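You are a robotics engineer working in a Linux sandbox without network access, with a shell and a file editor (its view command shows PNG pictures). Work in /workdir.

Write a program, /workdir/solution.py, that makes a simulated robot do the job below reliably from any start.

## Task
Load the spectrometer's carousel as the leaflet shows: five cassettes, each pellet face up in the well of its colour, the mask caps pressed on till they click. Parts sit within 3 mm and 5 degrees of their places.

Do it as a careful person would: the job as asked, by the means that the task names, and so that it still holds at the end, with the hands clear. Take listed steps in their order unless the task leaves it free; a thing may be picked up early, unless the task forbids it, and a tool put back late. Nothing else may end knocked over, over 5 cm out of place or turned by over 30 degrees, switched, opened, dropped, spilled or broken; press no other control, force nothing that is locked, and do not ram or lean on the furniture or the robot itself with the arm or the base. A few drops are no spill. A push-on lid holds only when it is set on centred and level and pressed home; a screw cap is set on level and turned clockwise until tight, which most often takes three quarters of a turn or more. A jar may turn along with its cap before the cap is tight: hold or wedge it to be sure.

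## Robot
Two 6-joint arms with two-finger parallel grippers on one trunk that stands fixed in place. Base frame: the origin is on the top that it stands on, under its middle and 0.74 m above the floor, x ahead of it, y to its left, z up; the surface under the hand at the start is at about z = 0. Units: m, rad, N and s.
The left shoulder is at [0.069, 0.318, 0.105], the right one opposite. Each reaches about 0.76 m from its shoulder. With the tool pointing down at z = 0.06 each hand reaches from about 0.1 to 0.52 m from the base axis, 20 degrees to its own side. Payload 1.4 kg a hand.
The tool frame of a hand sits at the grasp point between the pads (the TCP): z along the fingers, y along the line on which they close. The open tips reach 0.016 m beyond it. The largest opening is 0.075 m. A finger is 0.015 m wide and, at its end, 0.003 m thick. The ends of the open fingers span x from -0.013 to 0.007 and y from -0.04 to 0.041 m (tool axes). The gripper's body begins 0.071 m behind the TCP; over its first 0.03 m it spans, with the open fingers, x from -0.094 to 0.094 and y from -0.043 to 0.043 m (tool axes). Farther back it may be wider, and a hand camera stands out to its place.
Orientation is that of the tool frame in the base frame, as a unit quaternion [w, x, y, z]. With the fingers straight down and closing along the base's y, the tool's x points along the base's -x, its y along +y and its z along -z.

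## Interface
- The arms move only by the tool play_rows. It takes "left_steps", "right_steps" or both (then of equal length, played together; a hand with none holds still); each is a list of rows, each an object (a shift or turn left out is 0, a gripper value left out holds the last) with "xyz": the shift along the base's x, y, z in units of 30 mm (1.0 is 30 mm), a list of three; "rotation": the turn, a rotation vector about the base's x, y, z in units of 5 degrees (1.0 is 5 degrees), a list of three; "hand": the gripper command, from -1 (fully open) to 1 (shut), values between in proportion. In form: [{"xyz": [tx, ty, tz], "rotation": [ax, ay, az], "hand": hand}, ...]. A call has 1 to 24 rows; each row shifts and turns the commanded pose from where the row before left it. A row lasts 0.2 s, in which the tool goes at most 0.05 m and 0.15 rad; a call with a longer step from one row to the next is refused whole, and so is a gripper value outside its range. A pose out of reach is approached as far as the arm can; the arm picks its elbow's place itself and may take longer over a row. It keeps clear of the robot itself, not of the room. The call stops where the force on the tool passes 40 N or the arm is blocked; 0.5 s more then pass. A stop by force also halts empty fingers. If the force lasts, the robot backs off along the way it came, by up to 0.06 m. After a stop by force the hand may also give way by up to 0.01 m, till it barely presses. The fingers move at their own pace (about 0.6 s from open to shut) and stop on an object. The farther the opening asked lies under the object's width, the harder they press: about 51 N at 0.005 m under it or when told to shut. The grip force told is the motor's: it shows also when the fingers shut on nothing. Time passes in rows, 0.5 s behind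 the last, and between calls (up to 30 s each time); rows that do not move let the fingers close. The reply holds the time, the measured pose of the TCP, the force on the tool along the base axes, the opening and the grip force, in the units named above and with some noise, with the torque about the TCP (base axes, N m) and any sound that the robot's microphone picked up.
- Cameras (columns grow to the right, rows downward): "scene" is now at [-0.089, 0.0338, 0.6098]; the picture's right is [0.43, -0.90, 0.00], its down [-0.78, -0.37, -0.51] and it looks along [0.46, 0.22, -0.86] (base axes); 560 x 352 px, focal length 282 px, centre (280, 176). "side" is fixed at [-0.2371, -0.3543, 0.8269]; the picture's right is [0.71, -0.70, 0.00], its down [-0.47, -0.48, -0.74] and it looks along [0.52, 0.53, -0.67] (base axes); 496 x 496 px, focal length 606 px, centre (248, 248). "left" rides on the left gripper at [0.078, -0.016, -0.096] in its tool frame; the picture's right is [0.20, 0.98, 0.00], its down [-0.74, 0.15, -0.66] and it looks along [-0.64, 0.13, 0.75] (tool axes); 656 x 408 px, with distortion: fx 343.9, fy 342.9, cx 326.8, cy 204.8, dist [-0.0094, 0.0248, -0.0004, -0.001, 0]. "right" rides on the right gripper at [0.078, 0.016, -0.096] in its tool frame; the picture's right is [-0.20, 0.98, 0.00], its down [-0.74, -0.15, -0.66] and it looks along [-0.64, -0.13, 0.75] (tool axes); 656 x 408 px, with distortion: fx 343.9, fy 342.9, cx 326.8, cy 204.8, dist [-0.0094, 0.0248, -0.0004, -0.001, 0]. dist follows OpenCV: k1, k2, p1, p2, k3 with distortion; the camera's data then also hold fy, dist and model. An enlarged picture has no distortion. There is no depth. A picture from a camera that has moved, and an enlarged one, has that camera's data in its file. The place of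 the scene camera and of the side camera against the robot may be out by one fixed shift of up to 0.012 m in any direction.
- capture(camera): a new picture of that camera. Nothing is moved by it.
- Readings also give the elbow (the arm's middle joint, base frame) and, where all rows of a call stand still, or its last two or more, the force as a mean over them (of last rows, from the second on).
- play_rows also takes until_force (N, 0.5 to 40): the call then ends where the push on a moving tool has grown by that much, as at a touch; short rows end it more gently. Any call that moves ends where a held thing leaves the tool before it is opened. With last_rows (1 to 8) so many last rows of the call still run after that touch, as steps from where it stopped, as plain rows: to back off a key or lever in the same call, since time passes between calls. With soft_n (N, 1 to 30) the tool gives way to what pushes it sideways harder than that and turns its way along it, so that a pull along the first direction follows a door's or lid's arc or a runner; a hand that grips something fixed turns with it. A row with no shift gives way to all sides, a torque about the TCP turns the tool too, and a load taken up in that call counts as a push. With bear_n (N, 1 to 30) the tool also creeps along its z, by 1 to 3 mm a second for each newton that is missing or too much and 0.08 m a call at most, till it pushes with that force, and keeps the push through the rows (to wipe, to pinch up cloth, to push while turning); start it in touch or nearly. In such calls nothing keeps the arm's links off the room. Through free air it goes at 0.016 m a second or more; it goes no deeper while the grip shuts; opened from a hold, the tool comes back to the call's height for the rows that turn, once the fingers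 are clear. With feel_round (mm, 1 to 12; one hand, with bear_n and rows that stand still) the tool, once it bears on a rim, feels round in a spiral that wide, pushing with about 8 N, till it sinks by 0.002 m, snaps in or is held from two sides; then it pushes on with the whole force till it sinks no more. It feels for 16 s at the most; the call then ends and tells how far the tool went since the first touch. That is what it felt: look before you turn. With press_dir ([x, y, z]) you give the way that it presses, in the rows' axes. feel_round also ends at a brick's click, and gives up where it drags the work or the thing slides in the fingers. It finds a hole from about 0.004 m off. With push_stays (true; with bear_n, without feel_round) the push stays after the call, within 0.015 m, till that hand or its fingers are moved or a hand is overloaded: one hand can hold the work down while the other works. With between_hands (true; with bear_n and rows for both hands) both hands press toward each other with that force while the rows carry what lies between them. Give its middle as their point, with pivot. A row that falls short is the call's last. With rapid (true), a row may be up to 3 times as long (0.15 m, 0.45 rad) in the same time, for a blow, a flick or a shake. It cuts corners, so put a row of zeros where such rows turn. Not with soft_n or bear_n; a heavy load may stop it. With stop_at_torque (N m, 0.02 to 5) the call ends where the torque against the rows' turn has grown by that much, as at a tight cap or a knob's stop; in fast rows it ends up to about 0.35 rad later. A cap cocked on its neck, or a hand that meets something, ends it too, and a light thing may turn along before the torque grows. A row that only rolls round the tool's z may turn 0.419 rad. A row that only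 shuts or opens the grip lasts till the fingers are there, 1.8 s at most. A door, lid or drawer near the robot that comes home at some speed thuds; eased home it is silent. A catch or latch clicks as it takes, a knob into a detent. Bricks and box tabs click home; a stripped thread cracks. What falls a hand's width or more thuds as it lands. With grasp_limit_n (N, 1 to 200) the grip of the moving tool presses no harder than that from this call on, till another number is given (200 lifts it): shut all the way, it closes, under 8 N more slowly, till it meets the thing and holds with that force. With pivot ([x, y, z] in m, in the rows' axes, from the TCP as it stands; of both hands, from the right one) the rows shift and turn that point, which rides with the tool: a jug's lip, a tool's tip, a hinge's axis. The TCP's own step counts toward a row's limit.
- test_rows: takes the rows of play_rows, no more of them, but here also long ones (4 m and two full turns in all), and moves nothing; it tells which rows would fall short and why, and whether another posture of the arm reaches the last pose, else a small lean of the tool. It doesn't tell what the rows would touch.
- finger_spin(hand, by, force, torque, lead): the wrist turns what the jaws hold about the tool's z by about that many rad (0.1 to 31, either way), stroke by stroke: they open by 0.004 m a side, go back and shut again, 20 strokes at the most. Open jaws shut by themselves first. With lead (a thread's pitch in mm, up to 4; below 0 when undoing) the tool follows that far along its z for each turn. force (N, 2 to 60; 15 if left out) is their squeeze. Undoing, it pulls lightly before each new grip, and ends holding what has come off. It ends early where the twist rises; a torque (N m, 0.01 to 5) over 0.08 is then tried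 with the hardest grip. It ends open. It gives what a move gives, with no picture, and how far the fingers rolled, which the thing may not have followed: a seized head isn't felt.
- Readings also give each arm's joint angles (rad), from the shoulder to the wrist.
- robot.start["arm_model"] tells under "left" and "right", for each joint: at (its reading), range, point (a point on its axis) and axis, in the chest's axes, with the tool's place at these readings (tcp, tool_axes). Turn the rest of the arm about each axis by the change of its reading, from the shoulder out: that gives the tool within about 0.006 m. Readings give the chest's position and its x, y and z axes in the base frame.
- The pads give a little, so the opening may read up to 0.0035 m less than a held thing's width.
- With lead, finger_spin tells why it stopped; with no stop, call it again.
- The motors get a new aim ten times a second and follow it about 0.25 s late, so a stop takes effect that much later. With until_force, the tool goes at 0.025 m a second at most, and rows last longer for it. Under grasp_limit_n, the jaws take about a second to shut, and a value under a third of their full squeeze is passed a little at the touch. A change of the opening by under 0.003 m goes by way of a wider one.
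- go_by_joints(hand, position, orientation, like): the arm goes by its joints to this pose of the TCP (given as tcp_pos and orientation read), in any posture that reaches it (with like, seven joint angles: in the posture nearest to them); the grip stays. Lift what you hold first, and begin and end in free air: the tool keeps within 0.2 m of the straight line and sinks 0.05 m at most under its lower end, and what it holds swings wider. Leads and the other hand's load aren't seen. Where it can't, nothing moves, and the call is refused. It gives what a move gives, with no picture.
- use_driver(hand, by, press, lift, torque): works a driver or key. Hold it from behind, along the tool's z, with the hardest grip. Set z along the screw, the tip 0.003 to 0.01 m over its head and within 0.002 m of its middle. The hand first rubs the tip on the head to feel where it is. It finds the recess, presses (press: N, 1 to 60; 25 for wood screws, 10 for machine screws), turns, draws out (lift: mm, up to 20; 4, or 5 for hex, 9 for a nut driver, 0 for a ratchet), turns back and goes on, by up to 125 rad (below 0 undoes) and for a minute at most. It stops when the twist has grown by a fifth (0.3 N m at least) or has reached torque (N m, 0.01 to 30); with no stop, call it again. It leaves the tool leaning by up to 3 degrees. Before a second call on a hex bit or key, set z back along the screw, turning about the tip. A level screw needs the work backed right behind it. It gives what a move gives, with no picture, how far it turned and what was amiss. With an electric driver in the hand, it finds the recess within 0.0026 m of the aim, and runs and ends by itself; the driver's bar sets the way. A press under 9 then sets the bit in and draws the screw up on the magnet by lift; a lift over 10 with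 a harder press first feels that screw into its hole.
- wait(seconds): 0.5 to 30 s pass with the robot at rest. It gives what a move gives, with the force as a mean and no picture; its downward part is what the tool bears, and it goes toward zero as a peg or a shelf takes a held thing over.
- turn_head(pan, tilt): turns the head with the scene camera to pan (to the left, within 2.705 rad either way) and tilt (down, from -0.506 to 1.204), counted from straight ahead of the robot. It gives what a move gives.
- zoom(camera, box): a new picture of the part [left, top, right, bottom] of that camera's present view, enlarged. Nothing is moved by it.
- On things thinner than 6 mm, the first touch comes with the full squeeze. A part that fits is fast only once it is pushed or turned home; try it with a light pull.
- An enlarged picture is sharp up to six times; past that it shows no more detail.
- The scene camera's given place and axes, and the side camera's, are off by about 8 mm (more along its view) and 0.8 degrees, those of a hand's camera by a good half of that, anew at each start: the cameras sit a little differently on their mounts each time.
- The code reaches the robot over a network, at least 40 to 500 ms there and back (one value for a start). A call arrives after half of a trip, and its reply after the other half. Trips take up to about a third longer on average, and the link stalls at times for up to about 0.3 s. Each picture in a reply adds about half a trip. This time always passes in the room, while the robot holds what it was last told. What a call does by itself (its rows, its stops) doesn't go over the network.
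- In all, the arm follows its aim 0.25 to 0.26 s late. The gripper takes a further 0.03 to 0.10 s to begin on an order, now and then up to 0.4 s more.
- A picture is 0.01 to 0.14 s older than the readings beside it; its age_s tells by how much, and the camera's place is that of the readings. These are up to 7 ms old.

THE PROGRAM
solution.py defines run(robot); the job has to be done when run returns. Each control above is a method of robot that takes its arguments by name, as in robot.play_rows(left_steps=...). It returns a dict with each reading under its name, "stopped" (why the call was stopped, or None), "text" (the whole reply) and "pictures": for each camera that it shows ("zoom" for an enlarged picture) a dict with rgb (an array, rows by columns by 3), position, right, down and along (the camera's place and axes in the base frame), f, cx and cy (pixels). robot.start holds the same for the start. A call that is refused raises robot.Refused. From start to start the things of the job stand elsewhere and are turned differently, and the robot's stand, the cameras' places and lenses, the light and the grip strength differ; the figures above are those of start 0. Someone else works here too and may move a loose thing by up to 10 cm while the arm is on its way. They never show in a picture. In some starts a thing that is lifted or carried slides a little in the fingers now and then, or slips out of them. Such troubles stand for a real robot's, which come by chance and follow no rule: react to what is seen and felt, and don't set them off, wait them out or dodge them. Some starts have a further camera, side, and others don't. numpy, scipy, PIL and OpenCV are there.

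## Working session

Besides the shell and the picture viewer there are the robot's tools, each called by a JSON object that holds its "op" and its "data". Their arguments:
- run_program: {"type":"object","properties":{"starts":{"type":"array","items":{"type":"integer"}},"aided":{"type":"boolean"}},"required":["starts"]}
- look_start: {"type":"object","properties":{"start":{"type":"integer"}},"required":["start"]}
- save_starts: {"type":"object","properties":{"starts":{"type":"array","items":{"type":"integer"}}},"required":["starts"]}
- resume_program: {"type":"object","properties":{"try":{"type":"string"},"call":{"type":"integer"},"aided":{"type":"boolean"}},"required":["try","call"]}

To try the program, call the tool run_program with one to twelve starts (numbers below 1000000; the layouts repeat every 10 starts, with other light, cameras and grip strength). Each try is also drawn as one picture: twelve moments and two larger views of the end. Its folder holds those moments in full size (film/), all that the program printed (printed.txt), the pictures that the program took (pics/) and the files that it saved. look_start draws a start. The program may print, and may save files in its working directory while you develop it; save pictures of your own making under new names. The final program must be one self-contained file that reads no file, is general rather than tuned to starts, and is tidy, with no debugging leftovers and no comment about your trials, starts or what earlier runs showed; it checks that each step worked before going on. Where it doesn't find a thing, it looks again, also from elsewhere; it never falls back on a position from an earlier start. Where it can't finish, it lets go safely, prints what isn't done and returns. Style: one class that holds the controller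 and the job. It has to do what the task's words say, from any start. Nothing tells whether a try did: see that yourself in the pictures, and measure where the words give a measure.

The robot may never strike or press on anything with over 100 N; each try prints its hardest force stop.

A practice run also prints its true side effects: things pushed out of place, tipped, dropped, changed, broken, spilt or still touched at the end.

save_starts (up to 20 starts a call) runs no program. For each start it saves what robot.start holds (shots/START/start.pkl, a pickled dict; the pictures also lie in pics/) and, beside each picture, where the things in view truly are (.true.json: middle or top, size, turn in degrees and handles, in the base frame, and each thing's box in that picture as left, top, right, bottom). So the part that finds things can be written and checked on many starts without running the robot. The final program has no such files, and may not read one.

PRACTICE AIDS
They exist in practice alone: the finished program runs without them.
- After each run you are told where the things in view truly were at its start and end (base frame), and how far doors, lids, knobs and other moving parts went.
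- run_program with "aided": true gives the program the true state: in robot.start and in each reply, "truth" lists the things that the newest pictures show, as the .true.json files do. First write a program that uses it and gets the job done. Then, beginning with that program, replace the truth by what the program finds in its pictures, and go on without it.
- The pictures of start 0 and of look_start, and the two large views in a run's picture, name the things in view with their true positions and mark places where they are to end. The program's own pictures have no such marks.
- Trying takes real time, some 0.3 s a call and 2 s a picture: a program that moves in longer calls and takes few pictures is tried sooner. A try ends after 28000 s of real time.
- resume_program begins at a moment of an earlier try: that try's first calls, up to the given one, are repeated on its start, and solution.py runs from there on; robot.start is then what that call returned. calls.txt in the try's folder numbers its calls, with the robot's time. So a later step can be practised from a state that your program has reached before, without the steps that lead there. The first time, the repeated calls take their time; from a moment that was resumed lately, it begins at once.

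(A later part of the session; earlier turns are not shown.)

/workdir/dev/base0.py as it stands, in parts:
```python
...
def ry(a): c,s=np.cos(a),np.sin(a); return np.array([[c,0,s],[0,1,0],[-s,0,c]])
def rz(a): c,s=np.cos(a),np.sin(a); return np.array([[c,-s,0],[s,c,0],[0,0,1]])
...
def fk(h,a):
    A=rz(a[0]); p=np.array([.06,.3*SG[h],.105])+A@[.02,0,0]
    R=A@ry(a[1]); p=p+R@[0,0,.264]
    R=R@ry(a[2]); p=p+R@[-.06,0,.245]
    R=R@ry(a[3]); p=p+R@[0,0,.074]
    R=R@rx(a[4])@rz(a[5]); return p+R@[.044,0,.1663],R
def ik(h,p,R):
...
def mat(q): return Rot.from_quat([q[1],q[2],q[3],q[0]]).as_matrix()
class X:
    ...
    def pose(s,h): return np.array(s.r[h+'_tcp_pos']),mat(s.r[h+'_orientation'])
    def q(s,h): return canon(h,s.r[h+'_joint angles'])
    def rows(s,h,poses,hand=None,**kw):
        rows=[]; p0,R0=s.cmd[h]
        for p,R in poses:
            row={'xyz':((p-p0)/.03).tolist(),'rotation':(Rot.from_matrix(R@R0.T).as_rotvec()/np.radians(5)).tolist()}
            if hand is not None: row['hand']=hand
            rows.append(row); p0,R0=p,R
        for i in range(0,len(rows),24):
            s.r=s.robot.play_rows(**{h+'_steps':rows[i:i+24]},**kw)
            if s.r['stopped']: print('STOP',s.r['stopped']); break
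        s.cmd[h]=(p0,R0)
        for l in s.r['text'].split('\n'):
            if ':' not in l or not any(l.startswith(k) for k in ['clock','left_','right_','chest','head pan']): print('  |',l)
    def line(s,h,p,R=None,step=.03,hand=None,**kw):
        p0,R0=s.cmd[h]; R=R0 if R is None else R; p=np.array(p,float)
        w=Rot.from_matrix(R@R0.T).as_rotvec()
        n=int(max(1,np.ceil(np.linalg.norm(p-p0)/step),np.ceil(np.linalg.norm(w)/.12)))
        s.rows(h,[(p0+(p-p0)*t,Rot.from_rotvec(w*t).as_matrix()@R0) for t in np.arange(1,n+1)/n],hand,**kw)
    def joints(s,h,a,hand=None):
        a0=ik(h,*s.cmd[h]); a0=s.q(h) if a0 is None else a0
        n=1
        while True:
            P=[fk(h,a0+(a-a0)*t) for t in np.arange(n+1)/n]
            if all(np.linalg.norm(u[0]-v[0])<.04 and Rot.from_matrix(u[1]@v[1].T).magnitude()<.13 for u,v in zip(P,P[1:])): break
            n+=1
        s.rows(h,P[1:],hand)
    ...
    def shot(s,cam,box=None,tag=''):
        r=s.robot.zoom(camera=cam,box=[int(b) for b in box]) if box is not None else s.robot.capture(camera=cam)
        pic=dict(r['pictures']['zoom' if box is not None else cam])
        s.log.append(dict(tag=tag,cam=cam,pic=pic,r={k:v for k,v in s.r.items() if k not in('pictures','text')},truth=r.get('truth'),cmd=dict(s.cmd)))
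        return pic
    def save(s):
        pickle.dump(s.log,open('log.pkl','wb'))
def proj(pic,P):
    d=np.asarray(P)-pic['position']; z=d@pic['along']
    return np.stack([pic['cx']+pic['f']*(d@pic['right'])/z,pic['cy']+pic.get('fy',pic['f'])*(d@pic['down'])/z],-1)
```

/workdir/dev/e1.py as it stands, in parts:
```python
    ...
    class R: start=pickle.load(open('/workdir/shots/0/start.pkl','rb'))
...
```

{"op": "run_program", "data": {"starts": [0]}}

```text
start 0: the program ran to its end; ended at 88 s after 78 calls; force stops 0; side effects: none; picture: runs/003_start0/film.png
truly, at the start (base frame, m): cassette body middle [0.195, 0.449, 0.016], turned 84.0 degrees; pellet support middle [0.309, 0.548, 0.02], turned -110.0 degrees; red ore pellet middle [0.114, 0.092, 0.006], turned -127.0 degrees; cassette body middle [0.311, 0.653, 0.016], turned -99.0 degrees; pellet support middle [0.454, 0.652, 0.02], turned -24.0 degrees; white ore pellet middle [0.342, -0.016, 0.006], turned -166.0 degrees; cassette body middle [0.219, 0.687, 0.016], turned -163.0 degrees; pellet support middle [0.114, 0.51, 0.02], turned 167.0 degrees; orange ore pellet middle [0.449, 0.301, 0.006], turned -168.0 degrees; cassette body middle [0.304, 0.471, 0.016], turned -119.0 degrees; pellet support middle [0.433, 0.72, 0.02], turned 152.0 degrees; black ore pellet middle [0.242, 0.046, 0.006], turned 112.0 degrees; cassette body middle [0.399, 0.473, 0.016], turned 77.0 degrees; pellet support middle [0.281, 0.769, 0.02], turned 156.0 degrees; green ore pellet middle [0.314, 0.178, 0.006], turned 65.0 degrees; mask cap middle [0.145, 0.175, 0.015], turned 150.0 degrees
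truly, at the end (base frame, m): cassette body middle [0.195, 0.449, 0.016], turned 84.0 degrees; pellet support middle [0.309, 0.548, 0.02], turned -110.0 degrees; red ore pellet middle [0.114, 0.092, 0.006], turned -127.0 degrees; cassette body middle [0.311, 0.653, 0.016], turned -99.0 degrees; pellet support middle [0.454, 0.652, 0.02], turned -24.0 degrees; white ore pellet middle [0.342, -0.016, 0.006], turned -166.0 degrees; cassette body middle [0.219, 0.687, 0.016], turned -163.0 degrees; pellet support middle [0.114, 0.51, 0.02], turned 167.0 degrees; orange ore pellet middle [0.449, 0.301, 0.006], turned -168.0 degrees; cassette body middle [0.304, 0.471, 0.016], turned -119.0 degrees; pellet support middle [0.433, 0.72, 0.02], turned 152.0 degrees; black ore pellet middle [0.242, 0.046, 0.006], turned 112.0 degrees; cassette body middle [0.399, 0.473, 0.016], turned 77.0 degrees; pellet support middle [0.281, 0.769, 0.02], turned 156.0 degrees; green ore pellet middle [0.314, 0.178, 0.006], turned 65.0 degrees; mask cap middle [0.145, 0.175, 0.015], turned 150.0 degrees
 3.2,  1.2]), array([ 0.57, -0.76,  0.09])) [-6.4, -0.3, -3.4] 64.0
  | right joints allow a turn about the tool's z of: [1.92, -2.269]
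[1, 0, 0] [20.9 -0.2 -0.1] (array([-0.8,  3. ,  1.1]), array([ 0.62, -0.76, -0.25])) [-7.7, -0.9, -4.4] 64.8
wait (array([-1.4,  2.4,  1. ]), array([ 0.52, -0.64, -0.38])) [-9.4, -0.3, -3.6]
  | right joints allow a turn about the tool's z of: [1.92, -2.269]
[-1, 0, 0] [-14.3  -1.6  -6.2] (array([ 4.3,  0.8, -5.2]), array([ 0.28,  1.09, -0.31])) [7.5, 1.3, 2.7] 68.2
  | right joints allow a turn about the tool's z of: [1.92, -2.269]
[-1, 0, 0] [-22.2  -1.5   3.6] (array([ 2.1, -0.7, -1.6]), array([ 0.24,  1.2 , -0.08])) [6.4, -0.5, 3.0] 69.0
wait (array([ 1.4, -0.6, -1.8]), array([ 0.24,  1.2 , -0.08])) [7.1, 0.4, 2.8]
  | right joints allow a turn about the tool's z of: [1.92, -2.269]
[0, 1, 0] [-3.2 19.5 -0.3] (array([-1.8, -1.1, -2.1]), array([0.38, 1.2 , 1.33])) [1.6, 0.1, 0.4] 72.4
  | right joints allow a turn about the tool's z of: [1.745, -2.443]
[0, 1, 0] [-3.7 19.   0.1] (array([-5.5, -2.1, -2. ]), array([0.36, 1.09, 1.45])) [-4.7, -1.7, -3.1] 73.2
wait (array([-5.2, -2. , -1.8]), array([0.35, 0.98, 0.75])) [-4.5, -2.3, -3.0]
  | right joints allow a turn about the tool's z of: [1.92, -2.269]
[0, -1, 0] [  3.8 -17.9   0.2] (array([-1.4,  0.1, -1.6]), array([ 0.04,  0.86, -1.04])) [2.1, 0.8, 1.2] 76.5
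  | right joints allow a turn about the tool's z of: [1.92, -2.269]
[0, -1, 0] [  3.3 -21.4   0.3] (array([ 1.9, -1.3, -1.3]), array([-0.6 ,  0.98, -1.37])) [6.7, 0.8, 2.8] 77.3
wait (array([ 1.7, -1.8, -1.5]), array([-0.58,  0.98, -0.78])) [5.6, 1.6, 2.7]
  | right joints allow a turn about the tool's z of: [1.92, -2.269]
[0, 0, -1] [ -5.2  -0.8 -19.3] (array([-3.5, -2.6, -0.8]), array([-0.69,  2.01, -0.8 ])) [6.5, 0.9, 2.1] 80.7
  | right joints allow a turn about the tool's z of: [1.92, -2.269]
[0, 0, -1] [ -0.2   0.2 -17.5] (array([-3.7, -2.4,  1.7]), array([-0.58,  1.56, -0.78])) [4.8, 0.6, 2.7] 81.5
wait (array([ 0.4, -1.9,  2. ]), array([-0.46,  0.51, -0.77])) [4.8, 1.0, 2.1]
  | right joints allow a turn about the tool's z of: [1.92, -2.269]
[0, 0, 1] [-0.1 -0.1  6.4] (array([  0.3,  -2. , -11.6]), array([-0.46,  0.86, -0.77])) [-1.4, 0.8, -3.1] 84.9
  | right joints allow a turn about the tool's z of: [1.92, -2.269]
[0, 0, 1] [ 1.8  0.8 17.9] (array([  2.1,  -1.2, -13.7]), array([-0.46,  0.64, -0.77])) [0.5, -0.1, -3.7] 85.7
wait (array([ -1.6,  -1.6, -13.4]), array([-0.59,  1.45, -0.67])) [-0.5, 0.3, -4.5]
```

```bash
cd /workdir/runs/003_start0; grep -v "joints allow" printed.txt | sed 's/array//g' | head -75; python3 -c "
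import pickle,cv2,numpy as np,sys
sys.path.insert(0,'/workdir/dev')
from base0 import *
L=pickle.load(open('log.pkl','rb'))
ims=[]
for e in L[:6]:
    im=cv2.resize(np.ascontiguousarray((255*(e['pic']['rgb'][:,:,::-1]/255.)**.6).astype(np.uint8)),None,fx=1.3,fy=1.3)
    p=np.array(e['r']['right_tcp_pos']);R=mat(e['r']['right_orientation'])
    for k,c in enumerate([(0,0,255),(0,255,0),(255,0,0)]):
        for t in range(-15,6):
            u=proj(e['pic'],p+R[:,k]*t*.01)*1.3
            cv2.circle(im,(int(u[0]),int(u[1])),3 if t==5 else 1,c,-1)
    ims.append(im)
cv2.imwrite('/workdir/m.png',np.vstack([np.hstack(ims[0::2]),np.hstack(ims[1::2])]))
cv2.imwrite('/workdir/s.png',np.hstack([e['pic']['rgb'][:,:,::-1] for e in L[6:9]]))
"
```

```text
y 1 (np.float64(0.07296924884559708), ([ 0.54886734,  0.32526695,  2.02011441, -1.46303075, -1.43545135,
       -1.79864314]))
(([15.4,  4.8, -7.7]), ([-1.38,  4.06, -1.15])) [ 0.543       0.36        1.995      -1.431      -1.41379633 -1.765     ] [7.3, 1.4, -0.9]
(([12.1,  3.8, -6.7]), ([-0.82,  2.42, -0.7 ])) 0.0748
(([ 7.3,  1.1, -0.5]), ([ 0.32,  0.52, -0.72])) 0.0001
y -1 (np.float64(0.09348074332962364), ([ 0.53201838,  0.39033753,  1.80700194, -1.44251926, -1.39834852,
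        1.47077439]))
(([-8.2, -2.9, -3. ]), ([-0.24, -1.88,  1.03])) [ 0.538       0.367       1.834      -1.442      -1.42079633  1.438     ] [-8.2, -1.6, -2.3]
(([-8.2, -2.8, -2.2]), ([-0.7 , -0.72,  1.2 ])) 0.0746
(([-7.8, -2.6, -2.4]), ([-0.81, -0.41,  1.09])) 0.0
x 1 (np.float64(0.11654921369963667), ([ 0.54305203,  0.26352142,  1.97313406, -1.40970546, -1.41945079,
       -0.17246624]))
(([ 4.5,  2.1, -6.1]), ([-0.94,  2.01,  0.14])) [ 0.541       0.295       1.955      -1.435      -1.42079633 -0.122     ] [8.9, 1.3, 0.0]
(([ 4.2,  2. , -3.7]), ([-0.26,  0.59,  0.11])) 0.075
(([ 4.1,  2. , -3.7]), ([-0.26,  0.59,  0.11])) 0.0001
x -1 None
z -1 None
small steps
[1, 0, 0] [1.  0.3 1.2] (([ -3.4,   4. , -10.8]), ([0.04, 1.45, 1.28])) [-1.3, 1.0, -3.7] 35.5
[1, 0, 0] [ 0.5 -0.9  0.5] (([ -3.9,   3.1, -10.3]), ([0.19, 1.43, 1.07])) [-2.6, -0.1, -4.0] 36.3
[1, 0, 0] [ 1.3 -0.2  1.5] (([-3.6,  2.9, -8.8]), ([0.19, 1.09, 1.07])) [-3.4, -0.1, -3.2] 37.0
[1, 0, 0] [2.2 0.4 2.1] (([-2.4,  3.3, -6.7]), ([0.32, 0.75, 0.97])) [-4.6, 0.1, -3.9] 37.8
[1, 0, 0] [ 1.3 -0.5  1.7] (([-2.1,  2.8, -5. ]), ([0.33, 0.39, 0.86])) [-4.9, -1.0, -4.0] 38.6
[1, 0, 0] [0.1 0.  0.1] (([-3. ,  2.8, -4.9]), ([0.33, 0.39, 0.86])) [-4.2, -0.5, -4.3] 39.4
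[-1, 0, 0] [ 0.1 -0.2  0.1] (([-1.9,  2.6, -4.8]), ([0.33, 0.39, 0.86])) [-4.2, -0.8, -4.1] 40.2
[-1, 0, 0] [-0.2 -0.1  0.1] (([-1.1,  2.5, -4.7]), ([0.24, 0.39, 0.73])) [-3.7, -0.2, -4.0] 41.0
[-1, 0, 0] [-0.3 -0.1  0.1] (([-0.4,  2.4, -4.6]), ([0.35, 0.51, 0.75])) [-1.0, 0.6, -1.5] 41.8
[-1, 0, 0] [0.  0.  0.1] (([ 0.6,  2.4, -4.5]), ([0.24, 0.39, 0.73])) [1.3, 0.6, -1.5] 42.7
[-1, 0, 0] [ 0.  -0.1  0. ] (([ 1.6,  2.3, -4.5]), ([0.24, 0.39, 0.73])) [1.7, 0.9, -0.9] 43.5
[-1, 0, 0] [-0.1  0.   0.2] (([ 2.5,  2.3, -4.3]), ([0.24, 0.39, 0.73])) [3.6, 0.8, 0.5] 44.3
[0, 1, 0] [0.  0.1 0. ] (([ 2.5,  1.4, -4.3]), ([0.24, 0.39, 0.73])) [0.5, 0.7, -0.7] 45.1
[0, 1, 0] [ 0.2  0.6 -0.1] (([ 2.7,  1. , -4.4]), ([0.33, 0.39, 0.86])) [3.3, 0.3, -1.2] 45.9
[0, 1, 0] [-0.1  0.3  0.1] (([ 2.6,  0.3, -4.3]), ([0.33, 0.39, 0.86])) [3.0, 0.1, -0.1] 46.7
[0, 1, 0] [-0.2  0.7  0.1] (([ 2.4,  0. , -4.2]), ([0.33, 0.39, 0.86])) [2.9, -0.5, -0.4] 47.5
[0, 1, 0] [0.  0.3 0. ] (([ 2.4, -0.7, -4.2]), ([0.35, 0.39, 0.75])) [1.6, -0.7, -1.3] 48.3
[0, 1, 0] [-0.2  0.6  0. ] (([ 2.2, -1.1, -4.2]), ([0.37, 0.39, 0.64])) [1.6, -1.2, -1.0] 49.1
[0, -1, 0] [0. 0. 0.] (([ 2.2, -0.1, -4.2]), ([0.37, 0.39, 0.64])) [1.6, -0.7, -0.1] 49.9
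[0, -1, 0] [0. 0. 0.] (([ 2.2,  0.9, -4.2]), ([0.37, 0.39, 0.64])) [1.3, -1.3, -1.0] 50.6
[0, -1, 0] [ 0.4 -0.3  0.1] (([ 2.6,  1.6, -4.1]), ([0.38, 0.39, 0.52])) [1.1, -0.4, -1.3] 51.4
[0, -1, 0] [-0.2 -0.8  0.1] (([ 2.4,  1.8, -4. ]), ([0.4 , 0.39, 0.41])) [0.4, 0.0, -2.1] 52.2
[0, -1, 0] [-0.1  0.   0. ] (([ 2.3,  2.8, -4. ]), ([0.4 , 0.39, 0.41])) [2.5, -0.1, -0.4] 53.0
[0, -1, 0] [ 0.1 -0.4  0. ] (([ 2.4,  3.4, -4. ]), ([0.42, 0.39, 0.3 ])) [2.0, 0.5, -0.4] 53.8
[0, 0, -1] [ 0.  -0.1  0. ] (([ 2.4,  3.3, -3. ]), ([0.42, 0.39, 0.3 ])) [2.8, 0.9, 0.4] 54.6
[0, 0, -1] [ 0.1 -0.3  0.1] (([ 2.5,  3. , -1.9]), ([0.42, 0.39, 0.3 ])) [4.5, 1.3, 1.2] 55.4
[0, 0, -1] [-0.1  0.   0. ] (([ 2.4,  3. , -0.9]), ([0.42, 0.39, 0.3 ])) [5.9, 1.2, 2.6] 56.2
[0, 0, -1] [ 0.  -0.1 -0.1] (([ 2.4,  2.9, -0. ]), ([0.42, 0.39, 0.3 ])) [5.5, 2.6, 2.3] 56.9
[0, 0, -1] [-0.1  0.  -0.1] (([2.3, 2.9, 0.9]), ([0.42, 0.39, 0.3 ])) [5.0, 2.7, 2.3] 57.7
[0, 0, -1] [-1.8 -0.3 -2.3] (([ 0.5,  2.6, -0.4]), ([0.42, 0.75, 0.3 ])) [5.4, 1.6, 3.5] 58.5
[0, 0, 1] [-0.1  0.   0. ] (([ 0.4,  2.6, -1.4]), ([0.31, 0.75, 0.28])) [5.1, 0.9, 2.6] 59.3
[0, 0, 1] [ 0.   0.  -0.1] (([ 0.4,  2.6, -2.5]), ([0.31, 0.75, 0.28])) [3.2, 1.3, 1.3] 60.1
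[0, 0, 1] [ 0.  -0.1  0.1] (([ 0.4,  2.5, -3.4]), ([0.31, 0.75, 0.28])) [2.4, 1.8, 0.0] 60.9
[0, 0, 1] [ 0.  -0.1  0. ] (([ 0.4,  2.4, -4.4]), ([0.31, 0.75, 0.28])) [1.6, 0.9, -1.3] 61.7
[0, 0, 1] [0.  0.1 0.1] (([ 0.4,  2.5, -5.3]), ([0.31, 0.75, 0.28])) [0.3, -0.4, -1.2] 62.5
[0, 0, 1] [0.  0.  0.1] (([ 0.4,  2.5, -6.2]), ([0.31, 0.75, 0.28])) [1.2, 0.4, -1.6] 63.3
[1, 0, 0] [17.9  0.7  7.4] (([-1.7,  3.2,  1.2]), ([ 0.57, -0.76,  0.09])) [-6.4, -0.3, -3.4] 64.0
[1, 0, 0] [20.9 -0.2 -0.1] (([-0.8,  3. ,  1.1]), ([ 0.62, -0.76, -0.25])) [-7.7, -0.9, -4.4] 64.8
wait (([-1.4,  2.4,  1. ]), ([ 0.52, -0.64, -0.38])) [-9.4, -0.3, -3.6]
[-1, 0, 0] [-14.3  -1.6  -6.2] (([ 4.3,  0.8, -5.2]), ([ 0.28,  1.09, -0.31])) [7.5, 1.3, 2.7] 68.2
[-1, 0, 0] [-22.2  -1.5   3.6] (([ 2.1, -0.7, -1.6]), ([ 0.24,  1.2 , -0.08])) [6.4, -0.5, 3.0] 69.0
wait (([ 1.4, -0.6, -1.8]), ([ 0.24,  1.2 , -0.08])) [7.1, 0.4, 2.8]
[0, 1, 0] [-3.2 19.5 -0.3] (([-1.8, -1.1, -2.1]), ([0.38, 1.2 , 1.33])) [1.6, 0.1, 0.4] 72.4
[0, 1, 0] [-3.7 19.   0.1] (([-5.5, -2.1, -2. ]), ([0.36, 1.09, 1.45])) [-4.7, -1.7, -3.1] 73.2
wait (([-5.2, -2. , -1.8]), ([0.35, 0.98, 0.75])) [-4.5, -2.3, -3.0]
[0, -1, 0] [  3.8 -17.9   0.2] (([-1.4,  0.1, -1.6]), ([ 0.04,  0.86, -1.04])) [2.1, 0.8, 1.2] 76.5
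[0, -1, 0] [  3.3 -21.4   0.3] (([ 1.9, -1.3, -1.3]), ([-0.6 ,  0.98, -1.37])) [6.7, 0.8, 2.8] 77.3
wait (([ 1.7, -1.8, -1.5]), ([-0.58,  0.98, -0.78])) [5.6, 1.6, 2.7]
[0, 0, -1] [ -5.2  -0.8 -19.3] (([-3.5, -2.6, -0.8]), ([-0.69,  2.01, -0.8 ])) [6.5, 0.9, 2.1] 80.7
[0, 0, -1] [ -0.2   0.2 -17.5] (([-3.7, -2.4,  1.7]), ([-0.58,  1.56, -0.78])) [4.8, 0.6, 2.7] 81.5
wait (([ 0.4, -1.9,  2. ]), ([-0.46,  0.51, -0.77])) [4.8, 1.0, 2.1]
[0, 0, 1] [-0.1 -0.1  6.4] (([  0.3,  -2. , -11.6]), ([-0.46,  0.86, -0.77])) [-1.4, 0.8, -3.1] 84.9
[0, 0, 1] [ 1.8  0.8 17.9] (([  2.1,  -1.2, -13.7]), ([-0.46,  0.64, -0.77])) [0.5, -0.1, -3.7] 85.7
wait (([ -1.6,  -1.6, -13.4]), ([-0.59,  1.45, -0.67])) [-0.5, 0.3, -4.5]
```

View /workdir/m.png

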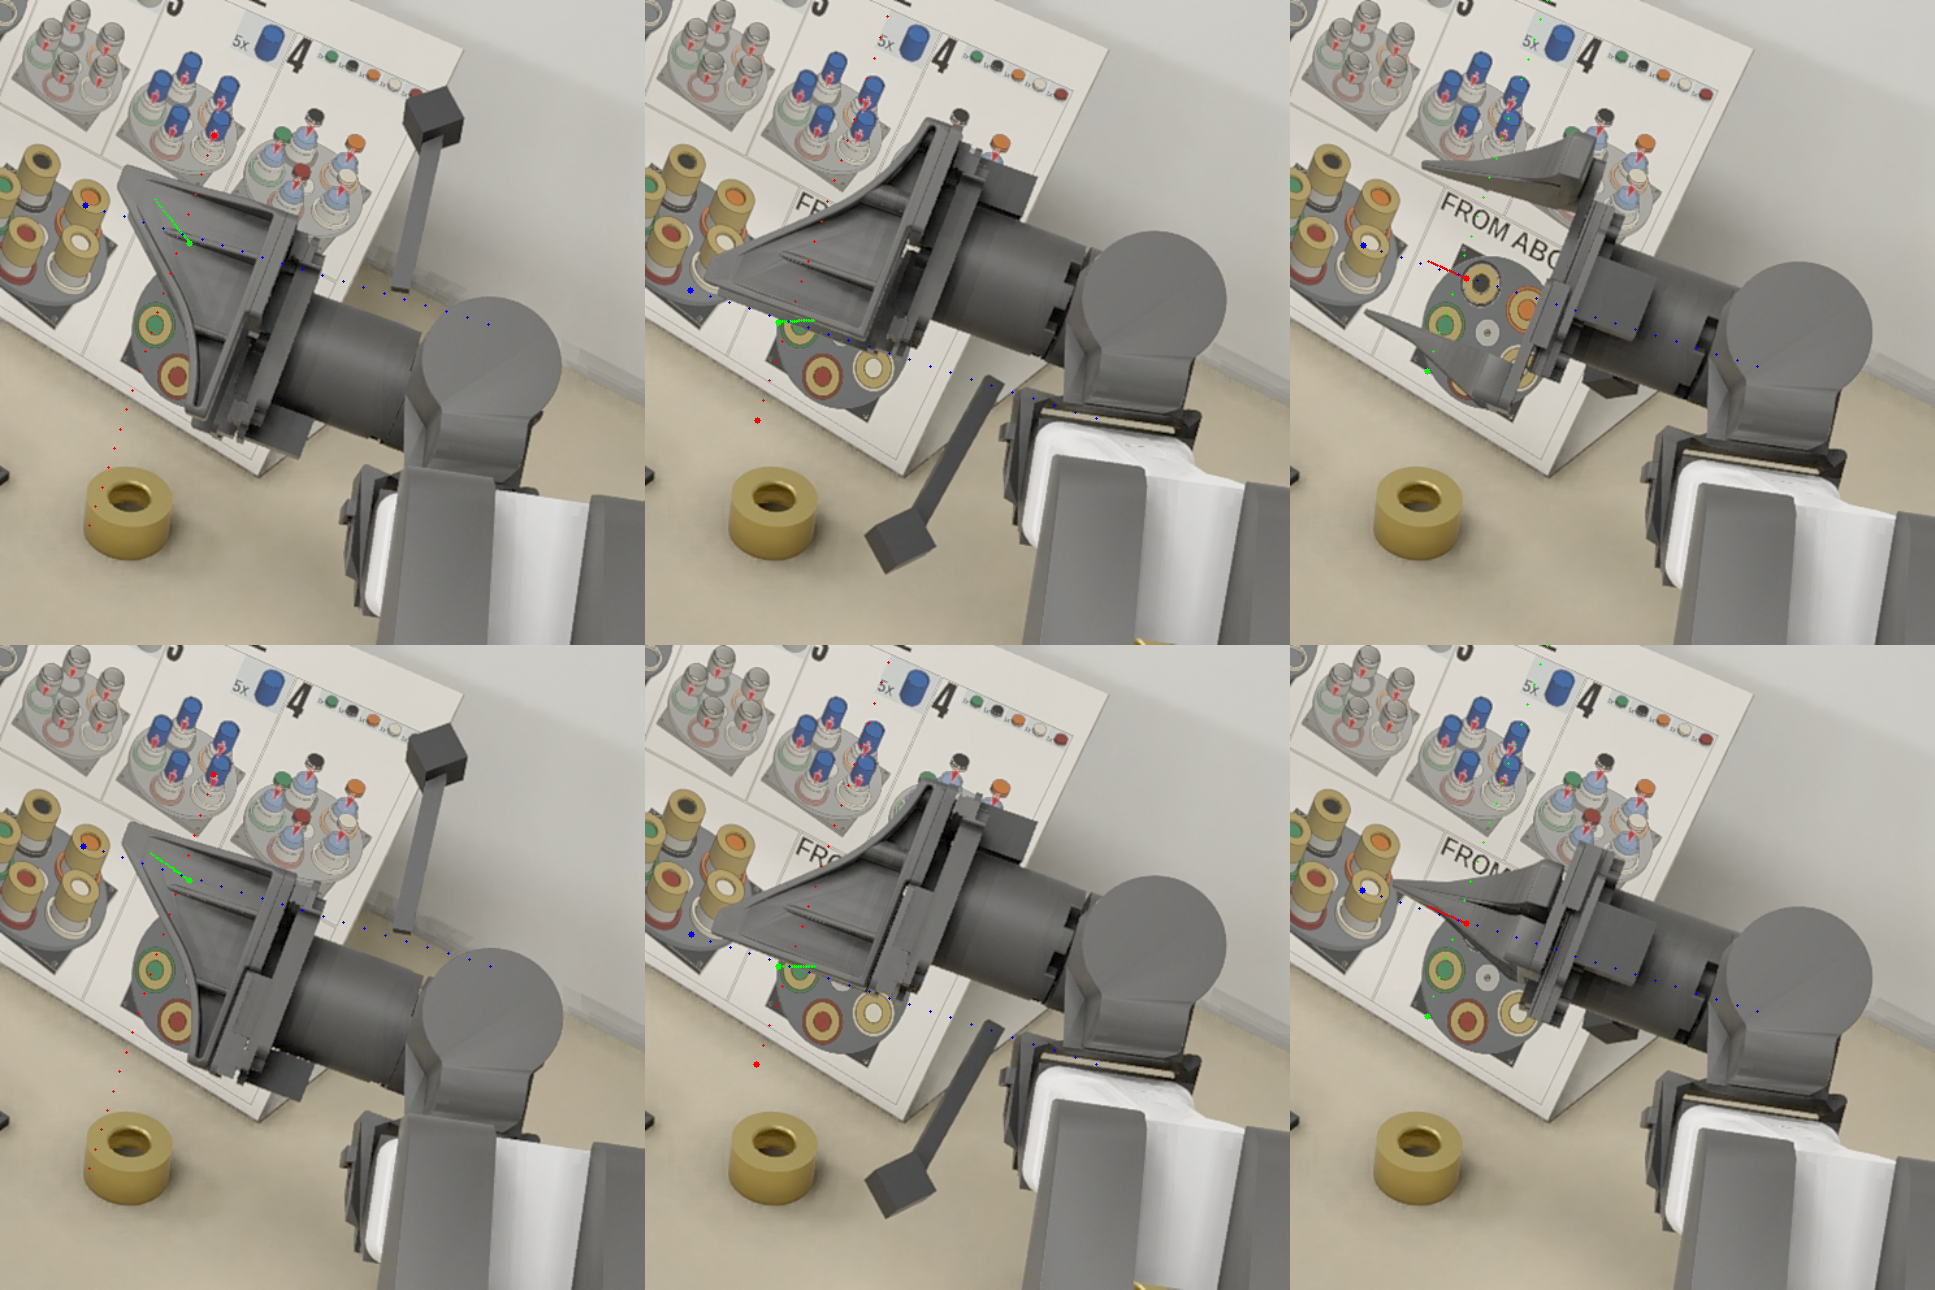

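View /workdir/s.png

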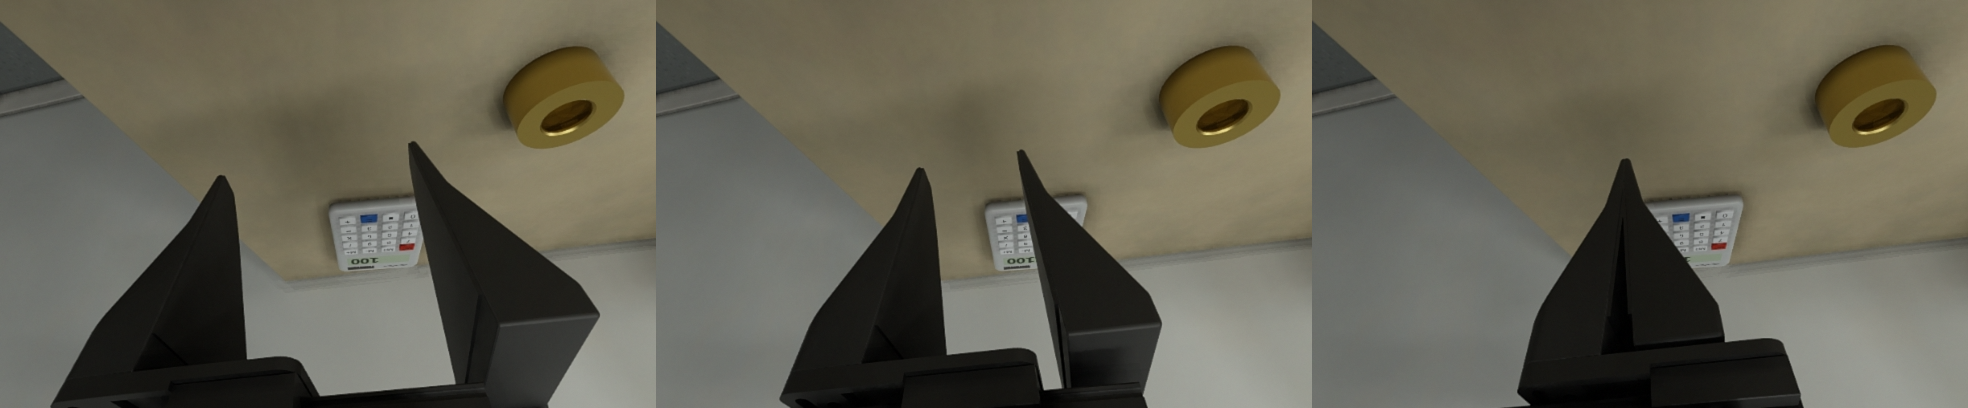

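```bash
cd /workdir; cat > dev/e2.py <<'EOF'
def tool(az,tilt,roll=0): return rz(az)@ry(np.pi-tilt)@rz(roll)
def run(robot):
    x=X(robot); h='left'; rec=[]
    x.joints(h,ik(h,np.array([.25,.55,.16]),tool(.9,.35)))
    rng=np.random.default_rng(0)
    for base in [ik(h,np.array([.40,.2,.14]),tool(-.3,.35)), ik(h,np.array([.26,.2,.14]),tool(-.4,.2)), ik(h,np.array([.52,.56,.16]),tool(.5,.8))]:
        x.joints(h,base)
        a=base.copy()
        sg=np.array([1,-1,1,-1,1,1.])
        seq=[1]*10+[-1]*20+[1]*20+[-3]*6+[3]*6+[-10,10,-10,5,0,0]
        for k in seq:
            a=a+sg*k*np.array([.003,.004,.004,.006,.006,.006])
            x.rows(h,[fk(h,a)]); rec.append((a.copy(),x.q(h),x.pose(h),x.r['clock'],x.r[h+'_ft_force']))
    pickle.dump(rec,open('rec.pkl','wb'))
    c=np.array([.325,.305,0])
    for p,az,tilt,roll in [((.27,.3,.12),0,0,0),((.27,.3,.10),0,-.3,0),((.3,.3,.15),0,.3,0),((.32,.25,.12),0,0.1,-1.2),((.32,.36,.12),0,0.1,1.2),((.22,.3,.14),0,-.5,0),
                           ((.28,.45,.10),.6,0,0),((.28,.45,.07),.6,0.2,0),((.36,.46,.07),.5,0.2,0),((.26,.62,.1),1.,0.2,0),((.38,.64,.08),.8,.6,0),((.2,.44,.1),.7,-.3,0),
                           ((.22,.08,.08),-.9,0,0),((.15,.17,.08),-.9,-.2,0),((.12,.12,.06),-1.2,0,0),((.3,.05,.08),-.8,.3,0),((.3,.18,.06),-.5,.0,0)]:
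        a=ik(h,np.array(p),tool(az,tilt,roll))
        if a is None: print('no ik',p); continue
        up=ik(h,*x.cmd[h]); up[1]-=.15; x.joints(h,up)
        up=a.copy(); up[1]-=.15; x.joints(h,up)
        x.joints(h,a); x.r=robot.wait(seconds=.5)
        x.shot(h,tag='cal')
    x.save()
EOF
sed -i "s/if ':' not in l or not any(l.startswith(k) for k in \['clock','left_','right_','chest','head pan'\]): print/if 'joints allow' not in l and (':' not in l or not any(l.startswith(k) for k in ['clock','left_','right_','chest','head pan'])): print/" dev/base0.py
cat dev/base0.py dev/e2.py > solution.py
```

```text
(no output)
```

{"op": "run_program", "data": {"starts": [0], "aided": true}}

```text
start 0: the program ran to its end; ended at 257 s after 288 calls; force stops 0; side effects: none; picture: runs/004_start0/film.png
truly, at the start (base frame, m): cassette body middle [0.195, 0.449, 0.016], turned 84.0 degrees; pellet support middle [0.309, 0.548, 0.02], turned -110.0 degrees; red ore pellet middle [0.114, 0.092, 0.006], turned -127.0 degrees; cassette body middle [0.311, 0.653, 0.016], turned -99.0 degrees; pellet support middle [0.454, 0.652, 0.02], turned -24.0 degrees; white ore pellet middle [0.342, -0.016, 0.006], turned -166.0 degrees; cassette body middle [0.219, 0.687, 0.016], turned -163.0 degrees; pellet support middle [0.114, 0.51, 0.02], turned 167.0 degrees; orange ore pellet middle [0.449, 0.301, 0.006], turned -168.0 degrees; cassette body middle [0.304, 0.471, 0.016], turned -119.0 degrees; pellet support middle [0.433, 0.72, 0.02], turned 152.0 degrees; black ore pellet middle [0.242, 0.046, 0.006], turned 112.0 degrees; cassette body middle [0.399, 0.473, 0.016], turned 77.0 degrees; pellet support middle [0.281, 0.769, 0.02], turned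 156.0 degrees; green ore pellet middle [0.314, 0.178, 0.006], turned 65.0 degrees; mask cap middle [0.145, 0.175, 0.015], turned 150.0 degrees
truly, at the end (base frame, m): cassette body middle [0.195, 0.449, 0.016], turned 84.0 degrees; pellet support middle [0.309, 0.548, 0.02], turned -110.0 degrees; red ore pellet middle [0.114, 0.092, 0.006], turned -127.0 degrees; cassette body middle [0.311, 0.653, 0.016], turned -99.0 degrees; pellet support middle [0.454, 0.652, 0.02], turned -24.0 degrees; white ore pellet middle [0.342, -0.016, 0.006], turned -166.0 degrees; cassette body middle [0.219, 0.687, 0.016], turned -163.0 degrees; pellet support middle [0.114, 0.51, 0.02], turned 167.0 degrees; orange ore pellet middle [0.449, 0.301, 0.006], turned -168.0 degrees; cassette body middle [0.304, 0.471, 0.016], turned -119.0 degrees; pellet support middle [0.433, 0.72, 0.02], turned 152.0 degrees; black ore pellet middle [0.242, 0.046, 0.006], turned 112.0 degrees; cassette body middle [0.399, 0.473, 0.016], turned 77.0 degrees; pellet support middle [0.281, 0.769, 0.02], turned 156.0 degrees; green ore pellet middle [0.314, 0.178, 0.006], turned 65.0 degrees; mask cap middle [0.145, 0.175, 0.015], turned 150.0 degrees
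no ik (0.22, 0.3, 0.14)
```

```bash
cd /workdir/runs/004_start0; cat > /workdir/dev/plot.py <<'EOF'
import cv2,numpy as np
def plot(series,w=620,h=220,title='',xy=False):
    im=np.full((h,w,3),255,np.uint8)
    if not xy: series=[(np.arange(len(s)),np.asarray(s)) for s in series]
    xs=np.concatenate([s[0] for s in series]);ys=np.concatenate([s[1] for s in series])
    x0,x1,y0,y1=xs.min(),xs.max()+1e-9,ys.min(),ys.max()+1e-9
    f=lambda x,y:(int(45+(x-x0)/(x1-x0)*(w-55)),int(h-20-(y-y0)/(y1-y0)*(h-35)))
    for y in np.linspace(y0,y1,5):
        cv2.line(im,f(x0,y),f(x1,y),(225,225,225)); cv2.putText(im,'%.3g'%y,(0,f(x0,y)[1]+4),0,.38,(0,0,0))
    for x in np.linspace(x0,x1,6): cv2.putText(im,'%.3g'%x,(f(x,y0)[0]-15,h-4),0,.38,(0,0,0))
    for s,c in zip(series,[(255,0,0),(0,0,255),(0,160,0),(200,0,200),(0,160,200),(0,0,0)]*9):
        P=[f(a,b) for a,b in zip(*s)]
        for u,v in zip(P,P[1:]): cv2.line(im,u,v,c,1,cv2.LINE_AA)
        for u in P: cv2.circle(im,u,2,c,-1)
    cv2.putText(im,title,(50,12),0,.45,(0,0,0)); return im
def grid(ims,n):
    h=max(i.shape[0] for i in ims);w=max(i.shape[1] for i in ims)
    ims=[np.pad(i,((0,h-i.shape[0]),(0,w-i.shape[1]),(0,0))) for i in ims]
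    while len(ims)%n: ims.append(ims[0]*0)
    return np.vstack([np.hstack(ims[i:i+n]) for i in range(0,len(ims),n)])
EOF
python3 -c "
import pickle,sys
sys.path.insert(0,'/workdir/dev')
from plot import *
rec=pickle.load(open('rec.pkl','rb'))
n=len(rec)//3; ims=[]
for j in range(6):
  for b in range(3):
    R=rec[b*n:(b+1)*n]; c=np.array([r[0][j] for r in R]); m=np.array([r[1][j] for r in R])
    ims.append(plot([(c-c[0])*1e3,(m-c[0])*1e3,(m-c)*1e3],title=f'joint {j} base {b}'))
cv2.imwrite('/workdir/m.png',grid(ims,3))
L=pickle.load(open('log.pkl','rb'))
cv2.imwrite('/workdir/s.png',cv2.resize(grid([e['pic']['rgb'][:,:,::-1] for e in L],4),None,fx=.75,fy=.75,interpolation=cv2.INTER_AREA))
"
```

```text
(no output)
```

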